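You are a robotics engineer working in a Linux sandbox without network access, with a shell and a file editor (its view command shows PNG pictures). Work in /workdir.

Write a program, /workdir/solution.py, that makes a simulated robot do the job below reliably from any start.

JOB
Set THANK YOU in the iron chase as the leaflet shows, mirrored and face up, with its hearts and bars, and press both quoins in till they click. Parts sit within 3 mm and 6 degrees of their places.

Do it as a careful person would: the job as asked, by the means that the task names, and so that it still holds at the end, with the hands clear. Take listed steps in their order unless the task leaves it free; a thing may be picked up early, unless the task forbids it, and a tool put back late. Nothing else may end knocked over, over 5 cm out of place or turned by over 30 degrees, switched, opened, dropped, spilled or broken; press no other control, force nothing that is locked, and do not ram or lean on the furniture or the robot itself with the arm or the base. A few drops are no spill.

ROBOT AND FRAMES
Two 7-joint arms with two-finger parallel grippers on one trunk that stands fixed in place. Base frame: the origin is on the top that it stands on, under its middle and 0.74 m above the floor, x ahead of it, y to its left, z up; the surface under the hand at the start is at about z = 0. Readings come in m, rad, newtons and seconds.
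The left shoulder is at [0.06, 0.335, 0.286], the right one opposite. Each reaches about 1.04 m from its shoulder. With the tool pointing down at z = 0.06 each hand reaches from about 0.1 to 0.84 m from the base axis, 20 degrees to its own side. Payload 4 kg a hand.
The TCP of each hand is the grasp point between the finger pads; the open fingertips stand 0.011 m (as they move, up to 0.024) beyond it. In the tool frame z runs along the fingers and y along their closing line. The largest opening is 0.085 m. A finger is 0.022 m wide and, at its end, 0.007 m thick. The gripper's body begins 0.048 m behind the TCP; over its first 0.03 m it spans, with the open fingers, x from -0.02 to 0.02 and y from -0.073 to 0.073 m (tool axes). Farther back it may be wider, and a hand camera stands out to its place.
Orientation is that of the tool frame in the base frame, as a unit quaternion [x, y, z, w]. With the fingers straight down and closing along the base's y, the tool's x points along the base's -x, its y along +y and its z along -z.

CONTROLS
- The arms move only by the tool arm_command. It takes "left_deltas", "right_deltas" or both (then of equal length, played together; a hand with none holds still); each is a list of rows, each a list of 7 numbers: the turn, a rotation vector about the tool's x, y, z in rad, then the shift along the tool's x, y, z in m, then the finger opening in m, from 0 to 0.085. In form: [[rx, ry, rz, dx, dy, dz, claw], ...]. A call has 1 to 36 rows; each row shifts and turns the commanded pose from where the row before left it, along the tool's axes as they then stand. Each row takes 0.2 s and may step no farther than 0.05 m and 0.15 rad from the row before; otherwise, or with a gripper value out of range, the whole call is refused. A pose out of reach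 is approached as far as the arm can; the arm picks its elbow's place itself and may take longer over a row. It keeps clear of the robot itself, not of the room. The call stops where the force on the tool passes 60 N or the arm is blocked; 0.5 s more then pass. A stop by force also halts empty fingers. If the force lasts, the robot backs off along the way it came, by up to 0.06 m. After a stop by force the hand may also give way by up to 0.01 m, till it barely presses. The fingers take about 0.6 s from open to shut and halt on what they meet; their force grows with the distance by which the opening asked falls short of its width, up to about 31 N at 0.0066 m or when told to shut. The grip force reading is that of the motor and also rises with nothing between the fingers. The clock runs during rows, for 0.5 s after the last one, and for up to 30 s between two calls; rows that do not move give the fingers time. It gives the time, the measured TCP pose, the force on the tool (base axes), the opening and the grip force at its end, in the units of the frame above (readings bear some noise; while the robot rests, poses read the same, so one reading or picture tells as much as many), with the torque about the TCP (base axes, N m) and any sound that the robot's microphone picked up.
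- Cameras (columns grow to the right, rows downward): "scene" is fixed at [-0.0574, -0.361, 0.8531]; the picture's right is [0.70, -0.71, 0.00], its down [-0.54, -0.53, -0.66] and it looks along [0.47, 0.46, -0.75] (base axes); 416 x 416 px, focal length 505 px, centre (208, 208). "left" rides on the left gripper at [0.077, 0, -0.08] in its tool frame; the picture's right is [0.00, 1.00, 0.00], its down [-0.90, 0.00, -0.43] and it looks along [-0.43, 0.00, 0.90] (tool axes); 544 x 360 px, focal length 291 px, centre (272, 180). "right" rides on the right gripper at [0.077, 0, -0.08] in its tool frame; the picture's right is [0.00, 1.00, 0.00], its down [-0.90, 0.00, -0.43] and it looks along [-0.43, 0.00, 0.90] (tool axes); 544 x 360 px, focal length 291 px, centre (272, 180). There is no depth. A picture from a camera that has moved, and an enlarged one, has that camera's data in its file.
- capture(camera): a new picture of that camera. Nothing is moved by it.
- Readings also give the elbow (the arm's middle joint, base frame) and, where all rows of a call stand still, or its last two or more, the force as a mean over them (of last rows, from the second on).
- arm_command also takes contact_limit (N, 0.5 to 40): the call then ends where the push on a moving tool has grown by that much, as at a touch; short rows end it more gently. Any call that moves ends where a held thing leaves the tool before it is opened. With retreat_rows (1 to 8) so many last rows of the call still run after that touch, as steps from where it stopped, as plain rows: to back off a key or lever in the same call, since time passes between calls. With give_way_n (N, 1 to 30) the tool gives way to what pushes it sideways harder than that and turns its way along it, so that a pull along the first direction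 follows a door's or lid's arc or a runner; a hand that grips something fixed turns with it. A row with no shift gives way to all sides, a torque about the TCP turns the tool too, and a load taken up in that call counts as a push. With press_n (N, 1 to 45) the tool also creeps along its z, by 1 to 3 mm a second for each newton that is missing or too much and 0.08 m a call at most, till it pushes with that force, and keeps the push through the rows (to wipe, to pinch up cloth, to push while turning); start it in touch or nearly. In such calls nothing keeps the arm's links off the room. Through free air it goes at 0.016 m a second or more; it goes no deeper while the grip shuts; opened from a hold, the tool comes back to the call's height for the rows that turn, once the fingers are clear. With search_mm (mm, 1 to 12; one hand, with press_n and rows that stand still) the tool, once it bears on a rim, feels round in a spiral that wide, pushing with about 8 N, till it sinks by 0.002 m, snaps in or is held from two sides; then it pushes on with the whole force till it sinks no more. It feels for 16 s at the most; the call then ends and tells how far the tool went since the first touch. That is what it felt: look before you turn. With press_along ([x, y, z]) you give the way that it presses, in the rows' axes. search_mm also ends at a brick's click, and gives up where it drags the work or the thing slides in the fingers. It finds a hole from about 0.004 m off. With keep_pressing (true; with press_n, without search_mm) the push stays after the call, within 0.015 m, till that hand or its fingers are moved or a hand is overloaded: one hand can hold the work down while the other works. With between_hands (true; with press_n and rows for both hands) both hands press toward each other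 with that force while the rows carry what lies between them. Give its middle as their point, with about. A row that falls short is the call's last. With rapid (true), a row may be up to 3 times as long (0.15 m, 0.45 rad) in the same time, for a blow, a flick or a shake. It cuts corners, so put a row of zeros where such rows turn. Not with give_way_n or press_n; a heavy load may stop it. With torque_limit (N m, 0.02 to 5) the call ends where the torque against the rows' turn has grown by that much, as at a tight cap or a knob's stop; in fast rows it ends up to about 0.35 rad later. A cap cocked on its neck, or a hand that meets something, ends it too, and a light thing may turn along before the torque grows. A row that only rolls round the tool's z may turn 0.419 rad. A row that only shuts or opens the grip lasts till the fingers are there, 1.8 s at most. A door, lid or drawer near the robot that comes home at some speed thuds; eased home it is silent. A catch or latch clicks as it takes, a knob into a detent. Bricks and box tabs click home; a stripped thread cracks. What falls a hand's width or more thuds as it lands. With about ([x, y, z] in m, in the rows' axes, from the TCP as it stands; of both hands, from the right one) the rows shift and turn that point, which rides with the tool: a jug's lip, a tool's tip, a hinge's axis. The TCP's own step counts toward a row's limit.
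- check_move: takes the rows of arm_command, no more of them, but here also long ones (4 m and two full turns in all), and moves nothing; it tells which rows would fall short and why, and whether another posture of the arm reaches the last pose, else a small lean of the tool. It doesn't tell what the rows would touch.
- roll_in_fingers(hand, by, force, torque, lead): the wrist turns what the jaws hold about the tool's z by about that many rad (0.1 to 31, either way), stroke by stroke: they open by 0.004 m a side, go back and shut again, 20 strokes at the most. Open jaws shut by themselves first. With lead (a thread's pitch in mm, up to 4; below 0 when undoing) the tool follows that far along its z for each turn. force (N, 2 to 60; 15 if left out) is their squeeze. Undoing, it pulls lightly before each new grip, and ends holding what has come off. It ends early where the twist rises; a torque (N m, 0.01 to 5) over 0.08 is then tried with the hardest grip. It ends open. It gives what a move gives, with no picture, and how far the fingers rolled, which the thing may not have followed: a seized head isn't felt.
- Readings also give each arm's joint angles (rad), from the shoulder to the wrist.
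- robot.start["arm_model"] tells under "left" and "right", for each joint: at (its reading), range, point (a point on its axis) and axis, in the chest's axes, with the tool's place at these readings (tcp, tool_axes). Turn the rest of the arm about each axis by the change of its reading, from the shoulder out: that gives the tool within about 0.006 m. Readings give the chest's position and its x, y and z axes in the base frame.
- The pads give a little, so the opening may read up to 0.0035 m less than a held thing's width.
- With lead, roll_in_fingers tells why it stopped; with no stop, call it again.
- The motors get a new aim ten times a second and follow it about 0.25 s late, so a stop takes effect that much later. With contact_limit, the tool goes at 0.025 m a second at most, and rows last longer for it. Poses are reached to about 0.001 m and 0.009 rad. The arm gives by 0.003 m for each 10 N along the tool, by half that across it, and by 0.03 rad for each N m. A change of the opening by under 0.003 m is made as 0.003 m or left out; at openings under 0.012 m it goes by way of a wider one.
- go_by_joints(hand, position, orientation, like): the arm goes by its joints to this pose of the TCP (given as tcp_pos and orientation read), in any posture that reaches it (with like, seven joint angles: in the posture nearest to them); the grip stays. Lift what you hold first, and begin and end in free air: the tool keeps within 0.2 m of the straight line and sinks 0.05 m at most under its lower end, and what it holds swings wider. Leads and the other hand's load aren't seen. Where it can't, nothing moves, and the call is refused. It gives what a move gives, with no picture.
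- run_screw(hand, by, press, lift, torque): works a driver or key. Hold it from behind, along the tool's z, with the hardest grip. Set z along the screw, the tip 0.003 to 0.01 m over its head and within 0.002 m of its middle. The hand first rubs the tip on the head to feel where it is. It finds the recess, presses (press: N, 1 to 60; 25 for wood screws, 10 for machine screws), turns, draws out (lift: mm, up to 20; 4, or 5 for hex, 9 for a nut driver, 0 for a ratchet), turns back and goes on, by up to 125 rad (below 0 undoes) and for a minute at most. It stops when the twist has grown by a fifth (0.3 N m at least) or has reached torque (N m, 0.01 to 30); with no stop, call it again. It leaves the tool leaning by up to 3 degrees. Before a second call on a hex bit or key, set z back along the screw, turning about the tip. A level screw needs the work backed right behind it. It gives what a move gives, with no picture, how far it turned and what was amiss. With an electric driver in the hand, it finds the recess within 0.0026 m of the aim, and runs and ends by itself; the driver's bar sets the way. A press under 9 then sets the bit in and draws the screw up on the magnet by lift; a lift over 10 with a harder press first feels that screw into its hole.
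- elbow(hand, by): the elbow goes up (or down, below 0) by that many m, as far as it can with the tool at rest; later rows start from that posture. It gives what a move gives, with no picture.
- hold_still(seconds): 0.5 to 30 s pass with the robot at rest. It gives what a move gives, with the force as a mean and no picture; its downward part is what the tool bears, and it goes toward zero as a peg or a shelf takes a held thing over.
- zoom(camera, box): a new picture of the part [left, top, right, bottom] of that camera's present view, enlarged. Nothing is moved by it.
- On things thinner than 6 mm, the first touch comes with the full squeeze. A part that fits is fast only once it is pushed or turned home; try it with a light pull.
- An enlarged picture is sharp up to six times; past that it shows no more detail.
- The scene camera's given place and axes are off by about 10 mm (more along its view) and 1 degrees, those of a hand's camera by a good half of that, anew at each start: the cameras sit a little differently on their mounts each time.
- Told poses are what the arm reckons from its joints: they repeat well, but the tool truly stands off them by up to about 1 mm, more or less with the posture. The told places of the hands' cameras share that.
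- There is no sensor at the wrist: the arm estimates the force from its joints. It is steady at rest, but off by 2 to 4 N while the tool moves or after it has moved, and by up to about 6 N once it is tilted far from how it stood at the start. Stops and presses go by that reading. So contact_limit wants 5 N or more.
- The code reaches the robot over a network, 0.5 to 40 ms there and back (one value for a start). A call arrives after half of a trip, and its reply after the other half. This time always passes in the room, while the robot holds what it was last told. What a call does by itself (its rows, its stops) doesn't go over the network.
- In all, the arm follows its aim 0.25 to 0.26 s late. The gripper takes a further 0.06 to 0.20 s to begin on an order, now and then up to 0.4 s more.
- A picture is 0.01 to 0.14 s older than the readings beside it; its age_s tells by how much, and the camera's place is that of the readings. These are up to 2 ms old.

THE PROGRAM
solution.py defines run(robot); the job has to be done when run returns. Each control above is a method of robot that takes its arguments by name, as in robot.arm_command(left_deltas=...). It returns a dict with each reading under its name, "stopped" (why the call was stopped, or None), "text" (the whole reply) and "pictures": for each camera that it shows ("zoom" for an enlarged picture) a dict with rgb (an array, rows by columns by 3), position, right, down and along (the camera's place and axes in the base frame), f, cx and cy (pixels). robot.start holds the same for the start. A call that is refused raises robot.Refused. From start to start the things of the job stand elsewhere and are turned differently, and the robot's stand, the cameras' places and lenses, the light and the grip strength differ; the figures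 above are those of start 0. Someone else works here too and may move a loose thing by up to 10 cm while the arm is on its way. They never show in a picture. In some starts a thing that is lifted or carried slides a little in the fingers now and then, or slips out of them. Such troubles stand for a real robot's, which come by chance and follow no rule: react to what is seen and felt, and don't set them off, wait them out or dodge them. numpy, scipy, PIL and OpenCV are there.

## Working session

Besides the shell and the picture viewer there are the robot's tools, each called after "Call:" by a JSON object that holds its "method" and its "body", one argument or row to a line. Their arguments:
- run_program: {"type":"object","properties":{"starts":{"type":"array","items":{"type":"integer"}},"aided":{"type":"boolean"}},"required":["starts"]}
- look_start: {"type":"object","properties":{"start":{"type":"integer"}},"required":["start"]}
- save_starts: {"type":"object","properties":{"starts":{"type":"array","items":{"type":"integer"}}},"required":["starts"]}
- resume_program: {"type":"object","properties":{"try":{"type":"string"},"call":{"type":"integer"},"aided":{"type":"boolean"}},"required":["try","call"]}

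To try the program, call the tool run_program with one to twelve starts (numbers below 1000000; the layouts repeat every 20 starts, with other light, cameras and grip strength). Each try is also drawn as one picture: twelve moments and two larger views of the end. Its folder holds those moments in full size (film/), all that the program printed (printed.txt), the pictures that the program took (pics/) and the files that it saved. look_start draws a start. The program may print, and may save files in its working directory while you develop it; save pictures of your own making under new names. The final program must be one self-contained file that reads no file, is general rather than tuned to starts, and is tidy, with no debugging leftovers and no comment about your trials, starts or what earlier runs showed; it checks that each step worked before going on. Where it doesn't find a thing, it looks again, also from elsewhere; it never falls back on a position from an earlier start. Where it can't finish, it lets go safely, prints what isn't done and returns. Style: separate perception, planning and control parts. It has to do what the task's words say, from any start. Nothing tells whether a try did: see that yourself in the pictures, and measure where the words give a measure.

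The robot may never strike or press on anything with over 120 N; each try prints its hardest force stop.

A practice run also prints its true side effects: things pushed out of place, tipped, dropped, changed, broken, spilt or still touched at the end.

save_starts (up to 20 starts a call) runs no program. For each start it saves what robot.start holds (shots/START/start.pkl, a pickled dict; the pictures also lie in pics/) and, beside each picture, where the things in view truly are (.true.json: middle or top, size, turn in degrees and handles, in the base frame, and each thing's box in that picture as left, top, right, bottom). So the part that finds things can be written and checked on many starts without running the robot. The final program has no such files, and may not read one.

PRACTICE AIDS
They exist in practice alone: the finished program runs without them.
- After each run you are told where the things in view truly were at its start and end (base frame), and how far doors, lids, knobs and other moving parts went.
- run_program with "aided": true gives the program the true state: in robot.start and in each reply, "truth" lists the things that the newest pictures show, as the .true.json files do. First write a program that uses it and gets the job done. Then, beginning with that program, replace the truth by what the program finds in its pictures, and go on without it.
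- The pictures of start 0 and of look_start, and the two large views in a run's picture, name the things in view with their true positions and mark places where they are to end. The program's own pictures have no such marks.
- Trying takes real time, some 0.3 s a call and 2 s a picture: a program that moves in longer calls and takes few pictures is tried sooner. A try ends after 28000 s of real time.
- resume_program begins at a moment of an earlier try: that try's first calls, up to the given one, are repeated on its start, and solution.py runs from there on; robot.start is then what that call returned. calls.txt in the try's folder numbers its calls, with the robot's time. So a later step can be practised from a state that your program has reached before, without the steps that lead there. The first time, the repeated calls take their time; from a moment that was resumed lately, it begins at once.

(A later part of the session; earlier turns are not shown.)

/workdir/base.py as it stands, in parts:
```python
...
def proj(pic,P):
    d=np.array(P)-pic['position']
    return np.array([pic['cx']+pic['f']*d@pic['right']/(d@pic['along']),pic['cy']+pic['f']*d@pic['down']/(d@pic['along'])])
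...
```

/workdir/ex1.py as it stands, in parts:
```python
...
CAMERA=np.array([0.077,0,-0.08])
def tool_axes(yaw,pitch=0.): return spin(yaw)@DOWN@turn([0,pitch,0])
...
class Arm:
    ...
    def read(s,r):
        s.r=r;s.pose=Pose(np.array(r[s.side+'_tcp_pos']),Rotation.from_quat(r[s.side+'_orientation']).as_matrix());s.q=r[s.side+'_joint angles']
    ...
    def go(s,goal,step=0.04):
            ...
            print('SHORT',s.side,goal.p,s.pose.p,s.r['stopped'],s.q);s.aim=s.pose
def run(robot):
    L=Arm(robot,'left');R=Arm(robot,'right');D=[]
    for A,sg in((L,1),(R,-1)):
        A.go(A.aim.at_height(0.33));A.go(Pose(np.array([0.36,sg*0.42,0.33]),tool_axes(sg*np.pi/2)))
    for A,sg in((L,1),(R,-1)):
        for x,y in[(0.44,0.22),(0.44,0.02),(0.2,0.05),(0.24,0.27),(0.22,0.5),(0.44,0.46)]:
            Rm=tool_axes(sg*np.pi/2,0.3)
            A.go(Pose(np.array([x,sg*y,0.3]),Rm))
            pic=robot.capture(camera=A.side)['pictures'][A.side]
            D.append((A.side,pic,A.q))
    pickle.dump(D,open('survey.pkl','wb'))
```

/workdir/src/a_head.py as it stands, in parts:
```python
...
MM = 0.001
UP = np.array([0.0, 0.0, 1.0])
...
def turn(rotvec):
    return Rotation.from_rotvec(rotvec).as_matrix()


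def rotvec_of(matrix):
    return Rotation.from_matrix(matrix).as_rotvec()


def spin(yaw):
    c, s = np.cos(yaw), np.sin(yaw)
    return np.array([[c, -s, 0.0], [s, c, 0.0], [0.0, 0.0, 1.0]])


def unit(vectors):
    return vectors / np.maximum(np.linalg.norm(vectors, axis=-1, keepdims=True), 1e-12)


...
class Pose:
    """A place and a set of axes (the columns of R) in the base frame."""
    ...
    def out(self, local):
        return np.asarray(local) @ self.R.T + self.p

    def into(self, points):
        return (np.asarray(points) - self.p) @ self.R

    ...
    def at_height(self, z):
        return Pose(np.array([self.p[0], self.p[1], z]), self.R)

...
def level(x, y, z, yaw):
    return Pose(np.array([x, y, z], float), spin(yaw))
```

View /workdir/v/a.png

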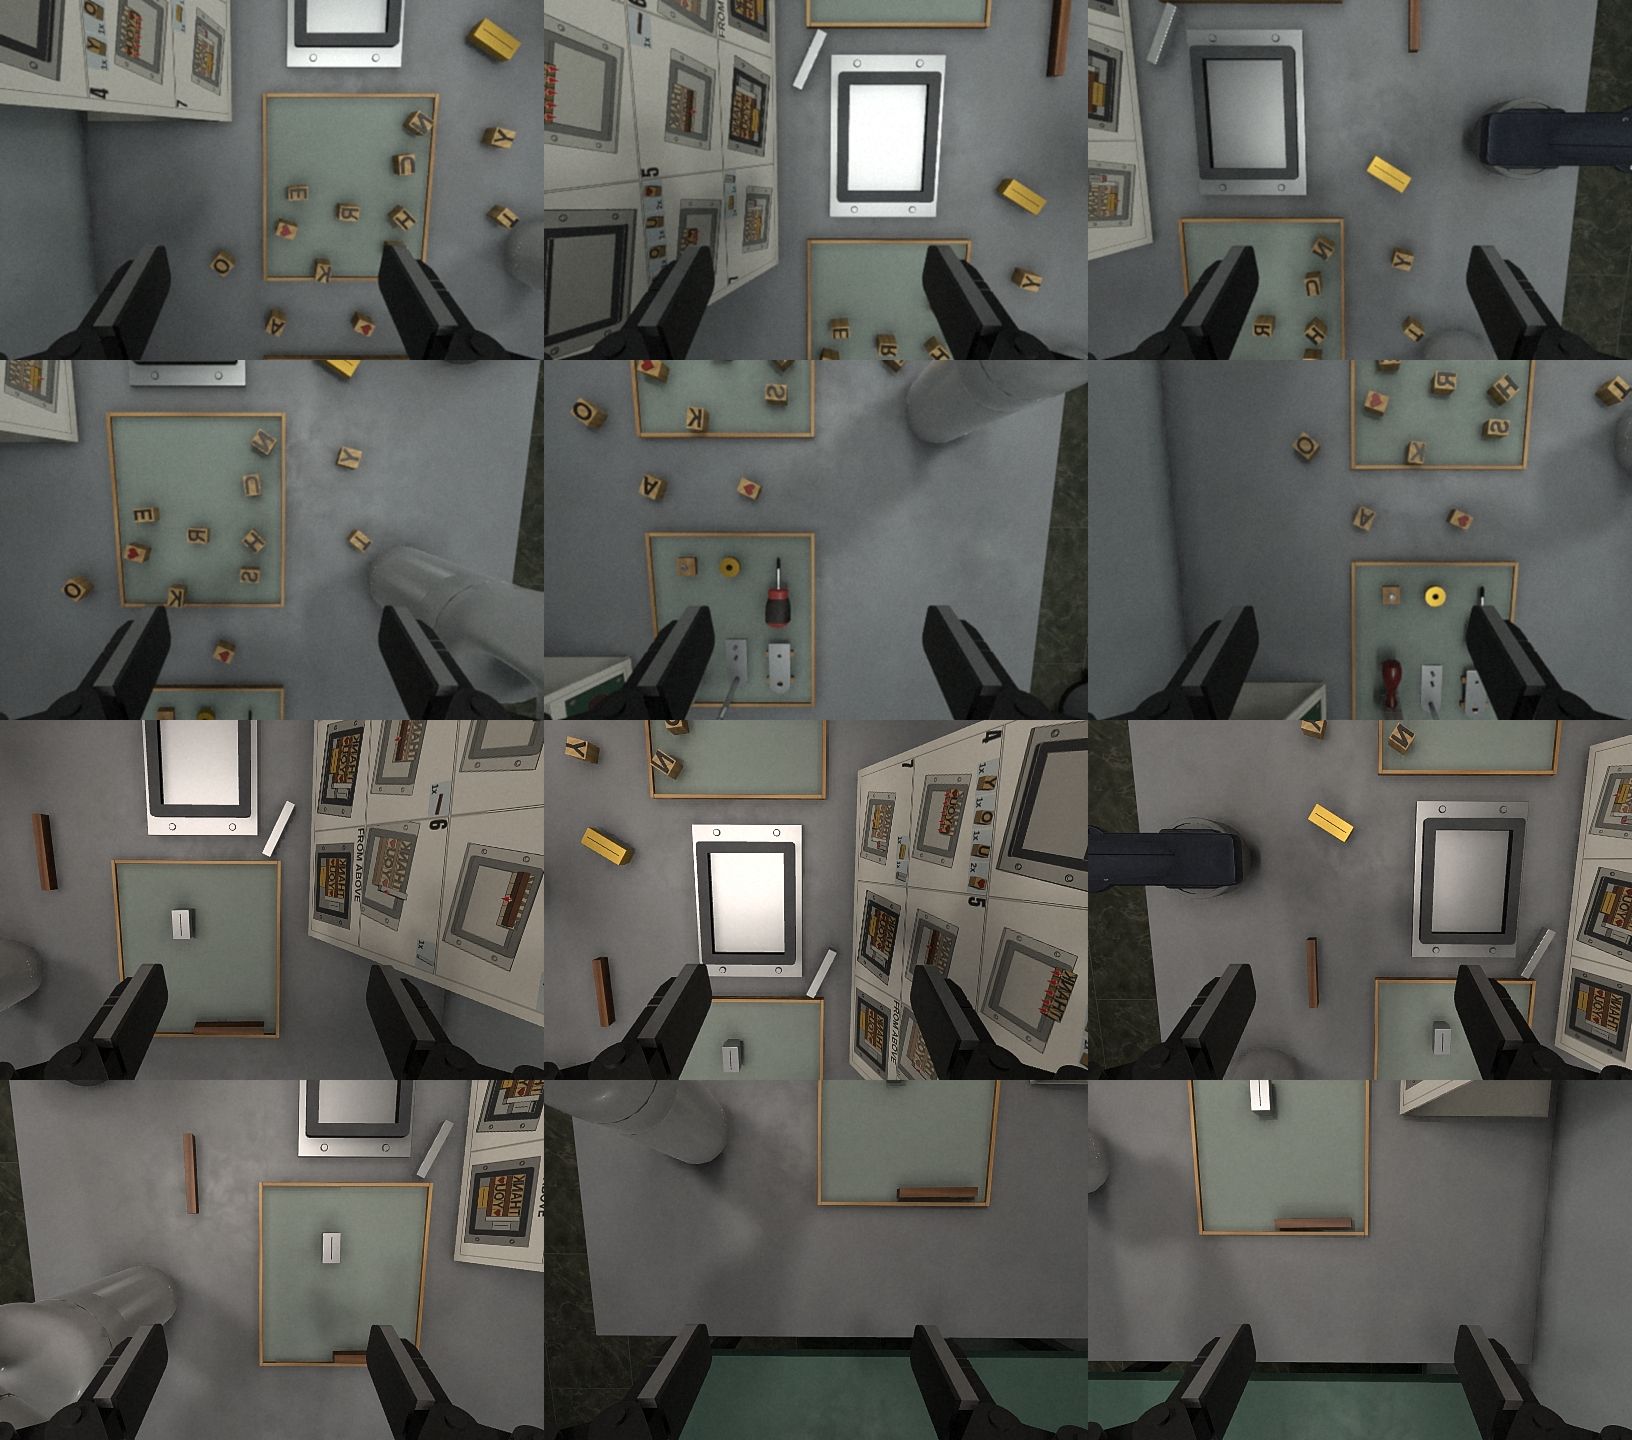

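```bash
cd /workdir
cat > src/c_vision.py <<'EOF'

# ================================================================ perception: pictures and edges

class Camera:
    """What has been learnt about a hand's camera: how it truly sits, and its colour cast."""

    def __init__(self):
        self.mount = Pose(np.zeros(3), np.eye(3))
        self.white = np.ones(3, np.float32)


class View:
    """One picture with the geometry to go between its pixels and the base frame."""

    def __init__(self, picture, camera):
        u, _, vt = np.linalg.svd(np.array([picture["right"], picture["down"], picture["along"]]).T)
        self.told = Pose(np.array(picture["position"], float), u @ vt)
        self.camera, self.raw = camera, picture["rgb"]
        self.f, self.centre = picture["f"], np.array([picture["cx"], picture["cy"]])
        self.size = np.array(self.raw.shape[1::-1])

    @property
    def pose(self):
        return self.told @ self.camera.mount

    def colours(self, blur=0.7):
        return cv2.GaussianBlur(self.raw.astype(np.float32) / self.camera.white, (0, 0), blur)

    def project(self, points, pose=None):
        local = (pose or self.pose).into(points)
        return local[..., :2] / np.maximum(local[..., 2:], MM) * self.f + self.centre

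    def pixel_size(self, points):
        return np.maximum(self.pose.into(points)[..., 2], MM) / self.f

    def inside(self, pixels, margin=2):
        return np.all((pixels > margin) & (pixels < self.size - margin), axis=-1)

    def plan(self, image, frame, half, cell):
        """The image laid flat on the frame's x-y plane (x along columns, y along rows), and where it is valid."""
        nx, ny = (int(round(h / cell)) for h in half)
        grid = np.zeros((2 * ny + 1, 2 * nx + 1, 3))
        grid[..., 0], grid[..., 1] = np.meshgrid(np.arange(-nx, nx + 1), np.arange(-ny, ny + 1))
        pixels = self.project(frame.out(grid * cell))
        return sample(image, pixels), self.inside(pixels)


def sample(image, pixels):
    at = np.clip(pixels - 0.5, -1e4, 1e4).astype(np.float32)
    return cv2.remap(image, at[..., 0], at[..., 1], cv2.INTER_CUBIC, borderMode=cv2.BORDER_REPLICATE)


def neutral_colour(views):
    """The colour that the grey table takes in these views, scaled to a mean of one."""
    pixels = np.vstack([v.raw[:v.size[1] * 2 // 3:4, ::4].reshape(-1, 3) for v in views]) + 1.0
    pixels = pixels[pixels.mean(1) > np.percentile(pixels.mean(1), 20)]
    return np.median(pixels / pixels.mean(1, keepdims=True), axis=0).astype(np.float32)


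@dataclass(frozen=True)
class Prism:
    """Upright walls on closed outlines, whose inside lies to their left. A dark one shows only as a silhouette."""
    outlines: tuple
    foot: float
    top: float
    dark: bool = False
    spacing: float = 2 * MM

    def edges(self, eye):
        """Points on the edges seen from the eye, with the edges' directions and outward normals."""
        points, along = [], []
        for outline in self.outlines:
            for a, b in zip(outline, np.roll(outline, -1, axis=0)):
                count = max(int(np.linalg.norm(b - a) / self.spacing) - 1, 1)
                points += [a + (b - a) * (k + 1) / (count + 1) for k in range(count)]
                along += [unit(b - a)] * count
        points, along = np.c_[points, np.full(len(points), self.top)], np.c_[along, np.zeros(len(along))]
        outward = np.cross(along, UP)
        facing = np.sum((eye - points) * outward, axis=1) > 0
        feet = points - UP * (self.top - self.foot)
        if self.dark:
            return np.where(facing[:, None], feet, points), along, outward
        return points, along, outward


def rectangle(length, width):
    return np.array([[1, 1], [-1, 1], [-1, -1], [1, -1]]) * [length / 2, width / 2]


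@dataclass
class Trace:
    """Model points and the edges found for them in one view."""
    view: View
    points: np.ndarray
    pixels: np.ndarray
    normals: np.ndarray
    strength: np.ndarray
    pixel_size: np.ndarray
    prism: np.ndarray

    def errors(self, pose, eye=None):
        """How far the points lie off their edges, in mm."""
        off = self.view.project(pose.out(self.points), eye) - self.pixels
        return np.sum(off * self.normals, axis=1) * self.pixel_size / MM

    @property
    def weights(self):
        return np.clip(self.strength / 4.0, 0, 1)


def trace_edges(view, image, prisms, pose, reach):
    """Seeks each model edge in the image, within reach (m) of where the pose puts it."""
    edges = [prism.edges(pose.into(view.pose.p)) for prism in prisms]
    which = np.concatenate([np.full(len(e[0]), i) for i, e in enumerate(edges)])
    points, along, outward = (np.vstack(part) for part in zip(*edges))
    pixels = view.project(pose.out(points))
    normals = unit(view.project(pose.out(points + MM * along)) - pixels)[:, ::-1] * [1, -1]
    normals *= np.sign(np.sum((view.project(pose.out(points + MM * outward)) - pixels) * normals, axis=1))[:, None]
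    pixel_size = view.pixel_size(pose.out(points))
    span = float(np.clip(reach / np.median(pixel_size), 1.6, 40))
    steps = np.linspace(-span, span, 2 * int(2 * span) + 3)
    stride = steps[1] - steps[0]
    slope = np.gradient(sample(image, pixels[:, None] + normals[:, None] * steps[:, None]), stride, axis=1)
    dark = np.array([prism.dark for prism in prisms])[which]
    slope = np.where(dark[:, None], slope[..., :2].mean(2), np.sqrt(np.mean(slope ** 2, axis=2)))
    best = np.clip(np.argmax(slope * np.exp(-0.7 * (steps / span) ** 2), axis=1), 1, len(steps) - 2)
    before, peak, after = (slope[np.arange(len(best)), best + k] for k in (-1, 0, 1))
    nudge = (before - after) / np.minimum(2 * (before - 2 * peak + after), -1e-6)
    found = (np.abs(nudge) < 1.5) & view.inside(pixels, 2 + span)
    offset = steps[best] + stride * np.clip(nudge, -1.5, 1.5)
    return Trace(view, points, pixels + normals * offset[:, None], normals, peak * found, pixel_size, which)


def nudged(pose, change):
    """The pose shifted by change[0, 1, 3] (mm) and turned about the vertical by change[2] (0.02 rad)."""
    rise = change[3] if len(change) > 3 else 0.0
    return Pose(pose.p + MM * np.array([change[0], change[1], rise]), spin(0.02 * change[2]) @ pose.R)


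def fit_edges(views, prisms, pose, reaches=(2.5, 1.5, 0.8, 0.6), free_height=False):
    """Moves the pose till the model's edges lie on those of the views; gives it and the last traces."""
    images = [view.colours() for view in views]
    for reach in reaches:
        traces = [trace_edges(v, im, prisms, pose, reach * MM) for v, im in zip(views, images)]

        def errors(change):
            return np.concatenate([t.errors(nudged(pose, change)) * t.weights for t in traces] + [0.02 * change])
        change = least_squares(errors, np.zeros(4 if free_height else 3), loss="cauchy", f_scale=0.3 * reach,
                               xtol=1e-3, ftol=1e-4).x
        pose = nudged(pose, change)
    return pose, traces


def support(traces, pose, prism=None):
    """The share of the model's points (of one prism, or all) that lie on a clear edge."""
    hits = [((np.abs(t.errors(pose)) < 0.35 + 0.3 * t.pixel_size / MM) * t.weights)[(t.prism == prism) | (prism is None)]
            for t in traces]
    return float(np.concatenate(hits).mean())


# ================================================================ perception: the chase and the cameras' mounts

CHASE_FRAME = Prism((rectangle(*(CHASE_INSIDE + 2 * WALL)), rectangle(*CHASE_INSIDE)[::-1]), 0.0, WALL_HEIGHT,
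                    dark=True, spacing=7 * MM)


def box_means(image, centre, size, cell):
    """For every pixel, the image's mean over a box of this size (m) whose middle lies at this offset from it."""
    means = cv2.blur(image, tuple(2 * int(s / cell / 2) + 1 for s in size))
    return np.roll(means, [-int(round(c / cell)) for c in centre], axis=(1, 0))


def chase_scores(view, frame, half, cell):
    """For each place in the frame's plane: how much darker a chase's walls are there than all that borders them."""
    flat, valid = view.plan(np.log(view.colours().mean(2) + 8), frame, half, cell)
    contrasts = []
    for axis in (0, 1):
        order = slice(None, None, 1 - 2 * axis)
        for side in (-1, 1):
            wall, inner, outer = (
                box_means(flat, (side * (CHASE_INSIDE[axis] / 2 + off), 0)[order],
                          (5 * MM, 0.8 * CHASE_INSIDE[1 - axis])[order], cell)
                for off in (WALL / 2, -9 * MM, WALL + 5 * MM))
            contrasts.append(np.minimum(inner - wall, 0.7) + 0.5 * np.minimum(outer - wall, 0.5))
    whole = box_means(valid.astype(np.float32), (0, 0), CHASE_INSIDE + 2 * WALL, cell) > 0.98
    return (np.min(contrasts, axis=0) + np.mean(contrasts, axis=0)) * whole


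def match_chase(view, around, half, yaws, cell=2 * MM):
    """The best place for the chase in one view, within half (m) of a pose."""
    best, found = -np.inf, around
    for yaw in yaws:
        frame = level(*around.p[:2], FLOOR + WALL_HEIGHT, around.yaw + yaw)
        scores = chase_scores(view, frame, (half + 0.1, half + 0.1), cell)
        rim = int(0.1 / cell)
        scores = cv2.GaussianBlur(scores, (0, 0), 1.5)[rim:-rim, rim:-rim]
        row, column = np.unravel_index(scores.argmax(), scores.shape)
        if scores.max() > best:
            place = frame.out(np.r_[(np.array([column, row]) - len(scores) // 2) * cell, 0])
            best, found = scores.max(), level(*place[:2], FLOOR, frame.yaw)
    return found


def find_chase(view):
    """The chase as this one view shows it, its x pointing away from the robot; or None."""
    ahead = view.pose.p + view.pose.R[:, 2] * view.pose.p[2]
    rough = match_chase(view, level(*ahead[:2], FLOOR, 0.0), 0.3, np.radians(np.arange(-48, 49, 6)), 3 * MM)
    pose, traces = fit_edges([view], [CHASE_FRAME], rough, (7, 5, 3, 1.5, 1), free_height=True)
    return pose.at_height(FLOOR) if support(traces, pose) > 0.7 and abs(pose.p[2] - FLOOR) < 0.025 else None


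def calibrate(camera, views, chase):
    """Finds the camera's mount and the chase together, from views of it from several sides. Gives the chase."""
    traces = []
    for view in views:
        rough = match_chase(view, chase, 0.03, [0.0])
        pose, (trace,) = fit_edges([view], [CHASE_FRAME], rough, (6, 4, 2.5, 1.5), free_height=True)
        if support([trace], pose) > 0.4:
            traces.append(trace)
    if len(traces) < 4:
        return None
    for reach in (1.5, 0.8, None):
        def moved(change):
            return camera.mount @ Pose(MM * change[:3], turn(0.005 * change[3:6])), nudged(chase, change[6:])

        def errors(change):
            mount, pose = moved(change)
            return np.concatenate([t.errors(pose, t.view.told @ mount) * t.weights for t in traces])
        camera.mount, chase = moved(least_squares(errors, np.zeros(9), loss="soft_l1", f_scale=0.3).x)
        if reach:
            traces = [trace_edges(v, v.colours(), [CHASE_FRAME], chase, reach * MM) for v in views]
    return chase if support(traces, chase) > 0.5 else None
EOF
cat > src/b_model.py <<'EOF'

# ================================================================ what is known of the things

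FLOOR = 8 * MM                                    # the chase's bed above the table
CHASE_INSIDE = np.array([99.9, 138.5]) * MM       # from near to far, from right to left
WALL, WALL_HEIGHT = 15 * MM, 12 * MM
EOF
cat src/a_head.py src/b_model.py src/c_vision.py > lib.py
cat > t1.py <<'EOF'
from lib import *
import pickle,time,glob
D=pickle.load(open(glob.glob('runs/007*/survey.pkl')[0],'rb'))
C={s:Camera() for s in('left','right')}
for s,p,q in D:
    t=time.time();c=find_chase(View(p,C[s]));print(s,c and (c.p,c.yaw),time.time()-t)
D=pickle.load(open('runs/004_start11/cal11.pkl','rb'))
for s in C:
    V=[View(d['pic'],C[s]) for d in D if d['hand']==s]
    for sub in(V[::2],V[1::2],V[1::4]):
        C[s].mount=Pose(np.zeros(3),np.eye(3))
        t=time.time();c=find_chase(V[0]);print(c.p,c.yaw)
        c=calibrate(C[s],sub,c);print(s,c.p,c.yaw,C[s].mount.p*1000,rotvec_of(C[s].mount.R)*1000,time.time()-t)
EOF
python3 t1.py
```

```text
left None 0.37823057174682617
left (array([ 0.3473743 , -0.02662974,  0.008     ]), 0.0009316388735418526) 0.3639700412750244
left (array([ 0.34837463, -0.02666739,  0.008     ]), -0.0005481917243181771) 0.36680126190185547
left None 0.3716750144958496
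left None 0.38423871994018555
left None 0.36659836769104004
right None 0.3542826175689697
right None 0.35907483100891113
right (array([ 0.34843627, -0.03382047,  0.008     ]), -0.0034198479070891474) 0.3649463653564453
right None 0.3611769676208496
right None 0.34688663482666016
right None 0.35970139503479004Traceback (most recent call last):
  File "/workdir/t1.py", line 12, in <module>
    t=time.time();c=find_chase(V[0]);print(c.p,c.yaw)
                                           ^^^
AttributeError: 'NoneType' object has no attribute 'p'
```

```bash
cd /workdir; cat > t1.py <<'EOF'
from lib import *
import pickle,time,glob
C={s:Camera() for s in('left','right')}
def fc(view):
    ahead = view.pose.p + view.pose.R[:, 2] * view.pose.p[2]
    rough = match_chase(view, level(*ahead[:2], FLOOR, 0.0), 0.3, np.radians(np.arange(-48, 49, 6)), 3 * MM)
    pose, traces = fit_edges([view], [CHASE_FRAME], rough, (7, 5, 3, 1.5, 1), free_height=True)
    print(rough.p.round(3),round(rough.yaw,2),pose.p.round(4),round(pose.yaw,3),support(traces,pose))
D=pickle.load(open(glob.glob('runs/007*/survey.pkl')[0],'rb'))
for s,p,q in D: fc(View(p,C[s]))
D=pickle.load(open('runs/004_start11/cal11.pkl','rb'))
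for d in D[::4]: fc(View(d['pic'],C['left']))
for s in C:
    V=[View(d['pic'],C[s]) for d in D if d['hand']==s]
    for sub in(V[::2],V[1::2],V[1::4]):
        C[s].mount=Pose(np.zeros(3),np.eye(3))
        t=time.time();c=level(0.34,-0.12,FLOOR,0.01)
        c=calibrate(C[s],sub,c);print(s,c.p,c.yaw,C[s].mount.p*1000,rotvec_of(C[s].mount.R)*1000,time.time()-t)
EOF
python3 t1.py
```

```text
[0.657 0.102 0.008] 0.84 [0.6571 0.1001 0.006 ] 0.772 0.11862675845623016
[ 0.35  -0.026  0.008] 0.1 [ 0.3474 -0.0266  0.0053] 0.001 0.7394366264343262
[ 0.345 -0.025  0.008] 0.1 [ 0.3484 -0.0267  0.0056] -0.001 0.8943662047386169
[0.471 0.415 0.008] -0.73 [0.4758 0.4195 0.0008] -0.749 0.12852126359939575
[-0.025  0.644  0.008] 0.73 [-0.0259  0.6439  0.0068] 0.705 0.1359161138534546
[0.337 0.603 0.008] 0.1 [0.3367 0.6045 0.0114] 0.043 0.195879727602005
[ 0.591 -0.154  0.008] 0.0 [ 0.5891 -0.1562  0.0174] 0.003 0.26965975761413574
[ 0.352 -0.03   0.008] 0.21 [ 0.3539 -0.0303  0.0097] 0.084 0.22742752730846405
[ 0.342 -0.031  0.008] 0.1 [ 0.3484 -0.0338  0.0014] -0.003 0.9929577708244324
[-0.02  -0.415  0.008] 0.0 [-0.0221 -0.4148  0.0048] 0.099 0.15521252155303955
[-0.033 -0.543  0.008] -0.1 [-0.0288 -0.5426  0.0146] -0.076 0.12596993148326874
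[ 0.339 -0.544  0.008] 0.21 [ 0.3354 -0.547   0.0061] 0.207 0.12680935859680176
[ 0.461 -0.199  0.008] -0.63 [ 0.4622 -0.1983  0.008 ] -0.596 0.16118893027305603
[ 0.33  -0.174  0.008] -0.42 [ 0.3287 -0.1731  0.013 ] -0.384 0.20763050019741058
[ 0.344 -0.122  0.008] -0.21 [ 0.3438 -0.1278  0.0068] -0.152 0.22502616047859192
[ 0.346 -0.126  0.008] -0.21 [ 0.3446 -0.127   0.0012] 0.003 0.8464146852493286
[ 0.358 -0.13   0.008] 0.31 [ 0.3572 -0.1305  0.0057] 0.275 0.14760304987430573
[ 0.353 -0.128  0.008] -0.21 [ 0.3503 -0.1279  0.0009] 0.003 0.8450704216957092
[ 0.313 -0.13   0.008] 0.84 [ 0.3119 -0.1303  0.0118] 0.808 0.2266206592321396
[ 0.348 -0.133  0.008] -0.21 [ 0.348  -0.1315 -0.0012] -0.004 0.8169013857841492
[ 0.352 -0.132  0.008] 0.21 [ 0.3473 -0.1286 -0.0017] -0.004 0.7253521084785461
[ 0.352 -0.128  0.008] -0.21 [ 0.3438 -0.1286 -0.0017] -0.007 0.6197183132171631
[ 0.333 -0.166  0.008] -0.42 [ 0.3305 -0.1689  0.0072] -0.414 0.21716593205928802
left [ 0.34696495 -0.12975375  0.008     ] 0.0005797678927253605 [-0.72474964  2.5977801  -8.53086507] [ 3.02086369  5.69635474 -5.29777349] 0.4640803337097168
left [ 0.34702595 -0.12972578  0.008     ] 0.005541496737007594 [-1.13592779  2.97294974 -8.42599334] [  4.31111626   7.45126327 -10.13432595] 0.4617435932159424
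left [ 0.34693855 -0.1297154   0.008     ] 0.0027377533451069126 [-0.79112458  2.76020893 -8.40155878] [ 3.61547488  6.074517   -7.88836673] 0.27011656761169434
right [ 0.34722138 -0.13004352  0.008     ] -0.0038084155537823567 [ 1.11322731 -1.60155961 -6.62783732] [0.4563299  7.16102282 7.23014096] 0.4421091079711914
right [ 0.3472902  -0.13004986  0.008     ] -0.003350727435232874 [ 1.29433268 -1.6383887  -6.46197033] [0.51060408 6.3526133  6.5356291 ] 0.4549844264984131
right [ 0.34729912 -0.13005209  0.008     ] -0.0008304138491256359 [ 1.47262689 -1.88134544 -6.51437446] [-0.50331246  5.69397851  3.85530363] 0.2584514617919922
```

```bash
cd /workdir; python3 - <<'EOF'
s=open('src/c_vision.py').read()
s=s.replace("contrasts.append(np.minimum(inner - wall, 0.7) + 0.5 * np.minimum(outer - wall, 0.5))","contrasts.append(inner - wall + 0.5 * (outer - wall))")
open('src/c_vision.py','w').write(s)
EOF
cat src/a_head.py src/b_model.py src/c_vision.py > lib.py; python3 t1.py | head -23
```

```text
[0.324 0.129 0.008] 0.1 [0.3262 0.1289 0.0156] 0.032 0.19890865683555603
[ 0.351 -0.028  0.008] 0.0 [ 0.3474 -0.0266  0.0053] 0.001 0.7183098793029785
[ 0.345 -0.024  0.008] 0.0 [ 0.3485 -0.0267  0.0056] -0.001 0.9014084339141846
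[0.481 0.422 0.008] -0.42 [4.880e-01 4.282e-01 3.000e-04] -0.443 0.1670057773590088
[-0.069  0.637  0.008] 0.63 [-0.0733  0.6377  0.0034] 0.609 0.2557721436023712
[0.15  0.599 0.008] 0.63 [ 0.139   0.6058 -0.0056] 0.606 0.204790860414505
[ 0.327 -0.187  0.008] -0.1 [ 0.328  -0.1874  0.0108] -0.016 0.21870355308055878
[ 0.35  -0.03   0.008] 0.1 [ 0.3475 -0.0326 -0.    ] -0.002 0.9788732528686523
[ 0.342 -0.034  0.008] -0.1 [ 0.3485 -0.0338  0.0013] -0.003 1.0
[-0.051 -0.417  0.008] -0.52 [-0.0582 -0.4197  0.    ] -0.598 0.21182529628276825
[ 0.237 -0.543  0.008] 0.0 [ 0.2365 -0.5475  0.0019] -0.007 0.16232837736606598
[ 0.484 -0.542  0.008] 0.0 [ 0.4868 -0.5432  0.003 ] -0.006 0.16078083217144012
[ 0.461 -0.199  0.008] -0.63 [ 0.4622 -0.1983  0.008 ] -0.596 0.16118893027305603
[ 0.33  -0.174  0.008] -0.42 [ 0.3287 -0.1731  0.013 ] -0.384 0.20763050019741058
[ 0.343 -0.122  0.008] -0.1 [ 0.3436 -0.1367  0.0038] -0.002 0.7887324094772339
[ 0.346 -0.126  0.008] -0.21 [ 0.3446 -0.127   0.0012] 0.003 0.8464146852493286
[ 0.354 -0.129  0.008] -0.21 [ 0.3461 -0.125   0.0029] 0.001 0.8450704216957092
[ 0.351 -0.127  0.008] -0.1 [ 0.3503 -0.1279  0.0009] 0.003 0.858870267868042
[ 0.313 -0.13   0.008] 0.84 [ 0.3119 -0.1303  0.0118] 0.808 0.2266206592321396
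[ 0.348 -0.133  0.008] -0.21 [ 0.348  -0.1315 -0.0012] -0.004 0.8169013857841492
[ 0.352 -0.132  0.008] 0.21 [ 0.3473 -0.1286 -0.0017] -0.004 0.7253521084785461
[ 0.352 -0.128  0.008] -0.21 [ 0.3438 -0.1286 -0.0017] -0.007 0.6197183132171631
[ 0.333 -0.166  0.008] -0.42 [ 0.3305 -0.1689  0.0072] -0.414 0.21716593205928802
```

```bash
cd /workdir; python3 - <<'EOF'
s=open('src/c_vision.py').read()
a=s.index("def box_means");b=s.index("def match_chase")
s=s[:a]+'''def box_means(image, size, cell):
    """For every pixel, the image's mean over a box of this size (m) round it."""
    return cv2.blur(image, tuple(2 * int(s / cell / 2) + 1 for s in size))


def at_offset(image, offset, cell):
    """For every pixel, the image's value this far (m) from it."""
    return np.roll(image, [-int(round(o / cell)) for o in offset], axis=(1, 0))


def chase_scores(view, frame, half, cell):
    """For each place in the frame's plane: how much darker a chase's walls are there than all that borders them."""
    flat, valid = view.plan(np.log(view.colours().mean(2) + 8), frame, half, cell)
    contrasts = []
    for axis in (0, 1):
        order = slice(None, None, 1 - 2 * axis)
        means = box_means(flat, (5 * MM, 25 * MM)[order], cell)
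        for side in (-1, 1):
            for run in np.array([-0.36, 0.0, 0.36]) * CHASE_INSIDE[1 - axis]:
                wall, inner, outer = (at_offset(means, (side * (CHASE_INSIDE[axis] / 2 + off), run)[order], cell)
                                      for off in (WALL / 2, -6 * MM, WALL + 4 * MM))
                contrasts.append(inner - wall + 0.5 * (outer - wall))
    whole = box_means(valid.astype(np.float32), CHASE_INSIDE + WALL, cell) > 0.95
    return (np.min(contrasts, axis=0) + np.mean(contrasts, axis=0)) * whole


'''+s[b:]
open('src/c_vision.py','w').write(s)
EOF
cat src/a_head.py src/b_model.py src/c_vision.py > lib.py; python3 t1.py | head -23
```

```text
[0.33  0.13  0.008] 0.0 [0.3283 0.1271 0.0063] 0.003 0.1812192052602768
[ 0.351 -0.028  0.008] 0.0 [ 0.3474 -0.0266  0.0053] 0.001 0.7183098793029785
[ 0.345 -0.027  0.008] 0.0 [ 0.3484 -0.0267  0.0056] -0.001 0.8873239159584045
[0.324 0.136 0.008] 0.0 [0.324  0.134  0.0061] 0.012 0.15094093978405
[-0.07   0.64   0.008] 0.63 [-0.0762  0.6416  0.0026] 0.607 0.20836755633354187
[0.145 0.606 0.008] 0.63 [ 0.136   0.6104 -0.0048] 0.606 0.1954347938299179
[ 0.333 -0.19   0.008] 0.0 [ 0.3366 -0.1888  0.0197] -0.024 0.20808717608451843
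[ 0.35  -0.029  0.008] 0.0 [ 0.3475 -0.0326 -0.    ] -0.002 0.9788732528686523
[-0.034 -0.19   0.008] 0.0 [-0.0313 -0.1858  0.0186] 0.002 0.22197338938713074
[-0.034 -0.418  0.008] 0.1 [-0.0332 -0.414   0.0097] 0.147 0.172014519572258
[ 0.306 -0.543  0.008] 0.0 [ 0.3061 -0.547   0.004 ] -0.008 0.15875715017318726
[ 0.475 -0.539  0.008] 0.0 [ 0.4771 -0.54    0.0084] -0.009 0.17636992037296295
[ 0.46  -0.123  0.008] -0.1 [ 0.4628 -0.1228  0.0075] 0.005 0.24726179242134094
[ 0.458 -0.12   0.008] 0.0 [ 0.4592 -0.1196  0.0049] 0.002 0.28500205278396606
[ 0.343 -0.272  0.008] 0.0 [ 0.3422 -0.2811 -0.0014] 0.005 0.2516309916973114
[ 0.401 -0.174  0.008] 0.0 [ 0.3997 -0.1707  0.009 ] 0.004 0.23048637807369232
[ 0.241 -0.158  0.008] 0.0 [ 0.233  -0.1607  0.0057] 0.014 0.24722440540790558
[ 0.352 -0.157  0.008] 0.0 [ 0.3504 -0.1543  0.0009] 0.004 0.5001779198646545
[ 0.444 -0.05   0.008] 0.42 [ 0.442  -0.0515  0.0076] 0.422 0.18037176132202148
[ 0.459 -0.139  0.008] 0.0 [ 0.4615 -0.1379  0.0078] -0.008 0.26675933599472046
[ 0.222 -0.158  0.008] -0.63 [ 0.2221 -0.1604  0.0072] -0.65 0.19841478765010834
[ 0.244 -0.159  0.008] 0.0 [ 0.2606 -0.1563  0.0223] -0.011 0.24309024214744568
[ 0.31  -0.086  0.008] -0.1 [ 0.3085 -0.0904  0.0045] -0.106 0.1425238400697708Traceback (most recent call last):
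  File "/workdir/t1.py", line 18, in <module>
    c=calibrate(C[s],sub,c);print(s,c.p,c.yaw,C[s].mount.p*1000,rotvec_of(C[s].mount.R)*1000,time.time()-t)
                                    ^^^
AttributeError: 'NoneType' object has no attribute 'p'
```

```bash
cd /workdir; python3 - <<'EOF'
s=open('src/c_vision.py').read()
a=s.index("def chase_scores");b=s.index("def match_chase")
s=s[:a]+'''def chase_scores(view, frame, half, cell):
    """For each place in the frame's plane: how much darker a chase's walls are there than what borders them."""
    flat, valid = view.plan(np.log(view.colours().mean(2) + 8), frame, half, cell)
    scores = np.zeros_like(flat)
    for axis in (0, 1):
        order = slice(None, None, 1 - 2 * axis)
        means = box_means(flat, (7 * MM, 25 * MM)[order], cell)
        for side in (-1, 1):
            for run in np.array([-0.38, 0.0, 0.38]) * CHASE_INSIDE[1 - axis]:
                wall, inner, outer = (at_offset(means, (side * (CHASE_INSIDE[axis] / 2 + off), run)[order], cell)
                                      for off in (WALL / 2, -9 * MM, WALL + 8 * MM))
                contrast = np.minimum(inner, outer + 0.2) - wall
                seen = at_offset(valid, (side * (CHASE_INSIDE[axis] / 2 + WALL), run)[order], cell)
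                scores += np.sign(contrast) * np.sqrt(np.abs(contrast)) * seen
    return scores


'''+s[b:]
open('src/c_vision.py','w').write(s)
EOF
cat src/a_head.py src/b_model.py src/c_vision.py > lib.py; python3 t1.py 
```

```text
[0.324 0.129 0.008] 0.1 [0.3262 0.1289 0.0156] 0.032 0.19890865683555603
[ 0.351 -0.028  0.008] 0.0 [ 0.3474 -0.0266  0.0053] 0.001 0.7183098793029785
[ 0.345 -0.024  0.008] 0.0 [ 0.3485 -0.0267  0.0056] -0.001 0.9014084339141846
[0.53  0.428 0.008] -0.52 [ 0.5412  0.4312 -0.0052] -0.589 0.21808426082134247
[0.304 0.657 0.008] 0.84 [0.3042 0.6536 0.0148] 0.833 0.16764384508132935
[0.336 0.571 0.008] 0.0 [0.3385 0.5644 0.0154] -0.001 0.24060580134391785
[ 0.354 -0.034  0.008] 0.0 [ 0.348  -0.0323  0.0004] -0.003 0.6126760840415955
[ 0.35  -0.029  0.008] 0.0 [ 0.3475 -0.0326 -0.    ] -0.002 0.9788732528686523
[ 0.341 -0.031  0.008] 0.0 [ 0.3485 -0.0338  0.0014] -0.003 1.0
[-0.059 -0.43   0.008] -0.52 [-0.0632 -0.4299  0.0056] -0.585 0.22875697910785675
[ 0.231 -0.546  0.008] 0.0 [ 0.2274 -0.5464  0.0041] -0.005 0.17781738936901093
[ 0.169 -0.538  0.008] 0.1 [ 0.172  -0.535   0.0118] 0.083 0.13578127324581146
[0.394 0.018 0.008] 0.42 [0.3918 0.0192 0.0148] 0.482 0.17176608741283417
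[ 0.215 -0.152  0.008] -0.63 [ 0.2128 -0.156   0.0084] -0.632 0.18923695385456085
[ 0.346 -0.119  0.008] 0.0 [ 0.3436 -0.1207  0.0038] -0.002 0.7774489521980286
[ 0.347 -0.126  0.008] 0.0 [ 0.3446 -0.127   0.0012] 0.003 0.8393437266349792
[ 0.349 -0.179  0.008] -0.1 [ 0.3461 -0.1769  0.0028] -0.0 0.4908042252063751
[ 0.349 -0.13   0.008] 0.0 [ 0.3503 -0.128   0.0009] 0.003 0.8521126508712769
[0.401 0.055 0.008] -0.1 [0.3993 0.049  0.0131] -0.181 0.1416652649641037
[ 0.348 -0.133  0.008] 0.0 [ 0.348  -0.1314 -0.0012] -0.004 0.7957746386528015
[ 0.351 -0.132  0.008] 0.0 [ 0.3473 -0.1286 -0.0017] -0.004 0.7253521084785461
[ 0.355 -0.129  0.008] 0.0 [ 0.3439 -0.1286 -0.0016] -0.008 0.6408450603485107
[ 0.217 -0.141  0.008] -0.42 [ 0.2189 -0.1415  0.0111] -0.365 0.19144266843795776
left [ 0.34697912 -0.12975791  0.008     ] 0.0003675274579697024 [-0.8414206   2.61767205 -8.5474264 ] [ 3.05359939  6.11370097 -4.854962  ] 0.4671783447265625
left [ 0.34703042 -0.1297277   0.008     ] 0.005246907771659675 [-1.13124604  3.02484044 -8.4417061 ] [  4.46684945   7.42689947 -10.07810963] 0.4857017993927002
left [ 0.34692872 -0.12972467  0.008     ] 0.002768277371016712 [-0.7032273   2.78879847 -8.38722997] [ 3.69332276  5.71565153 -7.72453958] 0.27431750297546387
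right [ 0.3472146  -0.13003466  0.008     ] -0.004745595432007948 [ 1.09761344 -1.52699229 -6.65906027] [0.81598814 7.21984457 8.01421327] 0.48313379287719727
right [ 0.34729287 -0.13005912  0.008     ] -0.002572151287451597 [ 1.3136598  -1.67485327 -6.4459775 ] [0.35575937 6.23951547 5.6116954 ] 0.48891329765319824
right [ 0.34729475 -0.13005135  0.008     ] -0.0009335748191439588 [ 1.45705988 -1.79094106 -6.51869889] [-0.13391797  5.71735688  3.86211437] 0.27176666259765625
```

```bash
cd /workdir; python3 - <<'EOF'
s=open('ex1.py').read()
s=s[:s.index('def run(')]+'''
ALONG=unit(np.array([-0.43,0,0.9]))
def sight(P,dist,yaw,pitch,slide=(0,0,0)):
    R=tool_axes(yaw,pitch);return Pose(np.array(P)+slide-R@(ALONG*dist+CAMERA),R)
def run(robot):
    L=Arm(robot,'left');R=Arm(robot,'right');D=dict(survey=[],tiles=[],cal=[],truth={});chase=None
    def cap(A,box=None):
        r=robot.capture(camera=A.side) if box is None else robot.zoom(camera=A.side,box=box)
        for t in r.get('truth',[]): D['truth'][(t['name'],tuple(t['centre']))]=t
        return r['pictures'][A.side if box is None else 'zoom']
    for A,sg in((L,1),(R,-1)):
        A.go(A.aim.at_height(0.33));A.go(Pose(np.array([0.36,sg*0.42,0.33]),tool_axes(sg*np.pi/2)))
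    for A,sg in((R,-1),(L,1)):
        cam=Camera()
        for x,y in[(0.44,0.46),(0.22,0.5),(0.24,0.27),(0.2,0.05),(0.44,0.02),(0.44,0.22)]:
            A.go(Pose(np.array([x,sg*y,0.3]),tool_axes(sg*np.pi/2,0.3)))
            pic=cap(A);D['survey'].append((A.side,pic,A.q))
            if chase is None and y<0.3: chase=find_chase(View(pic,cam))
            for box in([0,20,272,200],[272,20,544,200],[136,170,408,350]): D['tiles'].append((A.side,cap(A,box)))
        V=[]
        for yaw,pitch,dist in[(1.57,-0.1,0.25),(1.57,0.45,0.27),(3.14,0.3,0.27),(4.4,0.1,0.25),(1.0,0.2,0.25)]:
            A.go(sight(chase.p,dist,sg*yaw,pitch,spin(sg*yaw)@[0.02,0,0]));pic=cap(A);D['cal'].append((A.side,pic));V.append(View(pic,cam))
        c=calibrate(cam,V,chase)
        A.go(A.aim.at_height(0.3));A.go(Pose(np.array([0.36,sg*0.42,0.33]),tool_axes(sg*np.pi/2)))
        q=A.q;A.read(robot.elbow(hand=A.side,by=0.2));D[A.side]=(c and (c.p,c.yaw),q,A.q,A.pose.p-A.aim.p)
    pickle.dump(D,open('data.pkl','wb'))
'''
open('ex1.py','w').write(s)
EOF
cat lib.py ex1.py > solution.py
```

```text
(no output)
```

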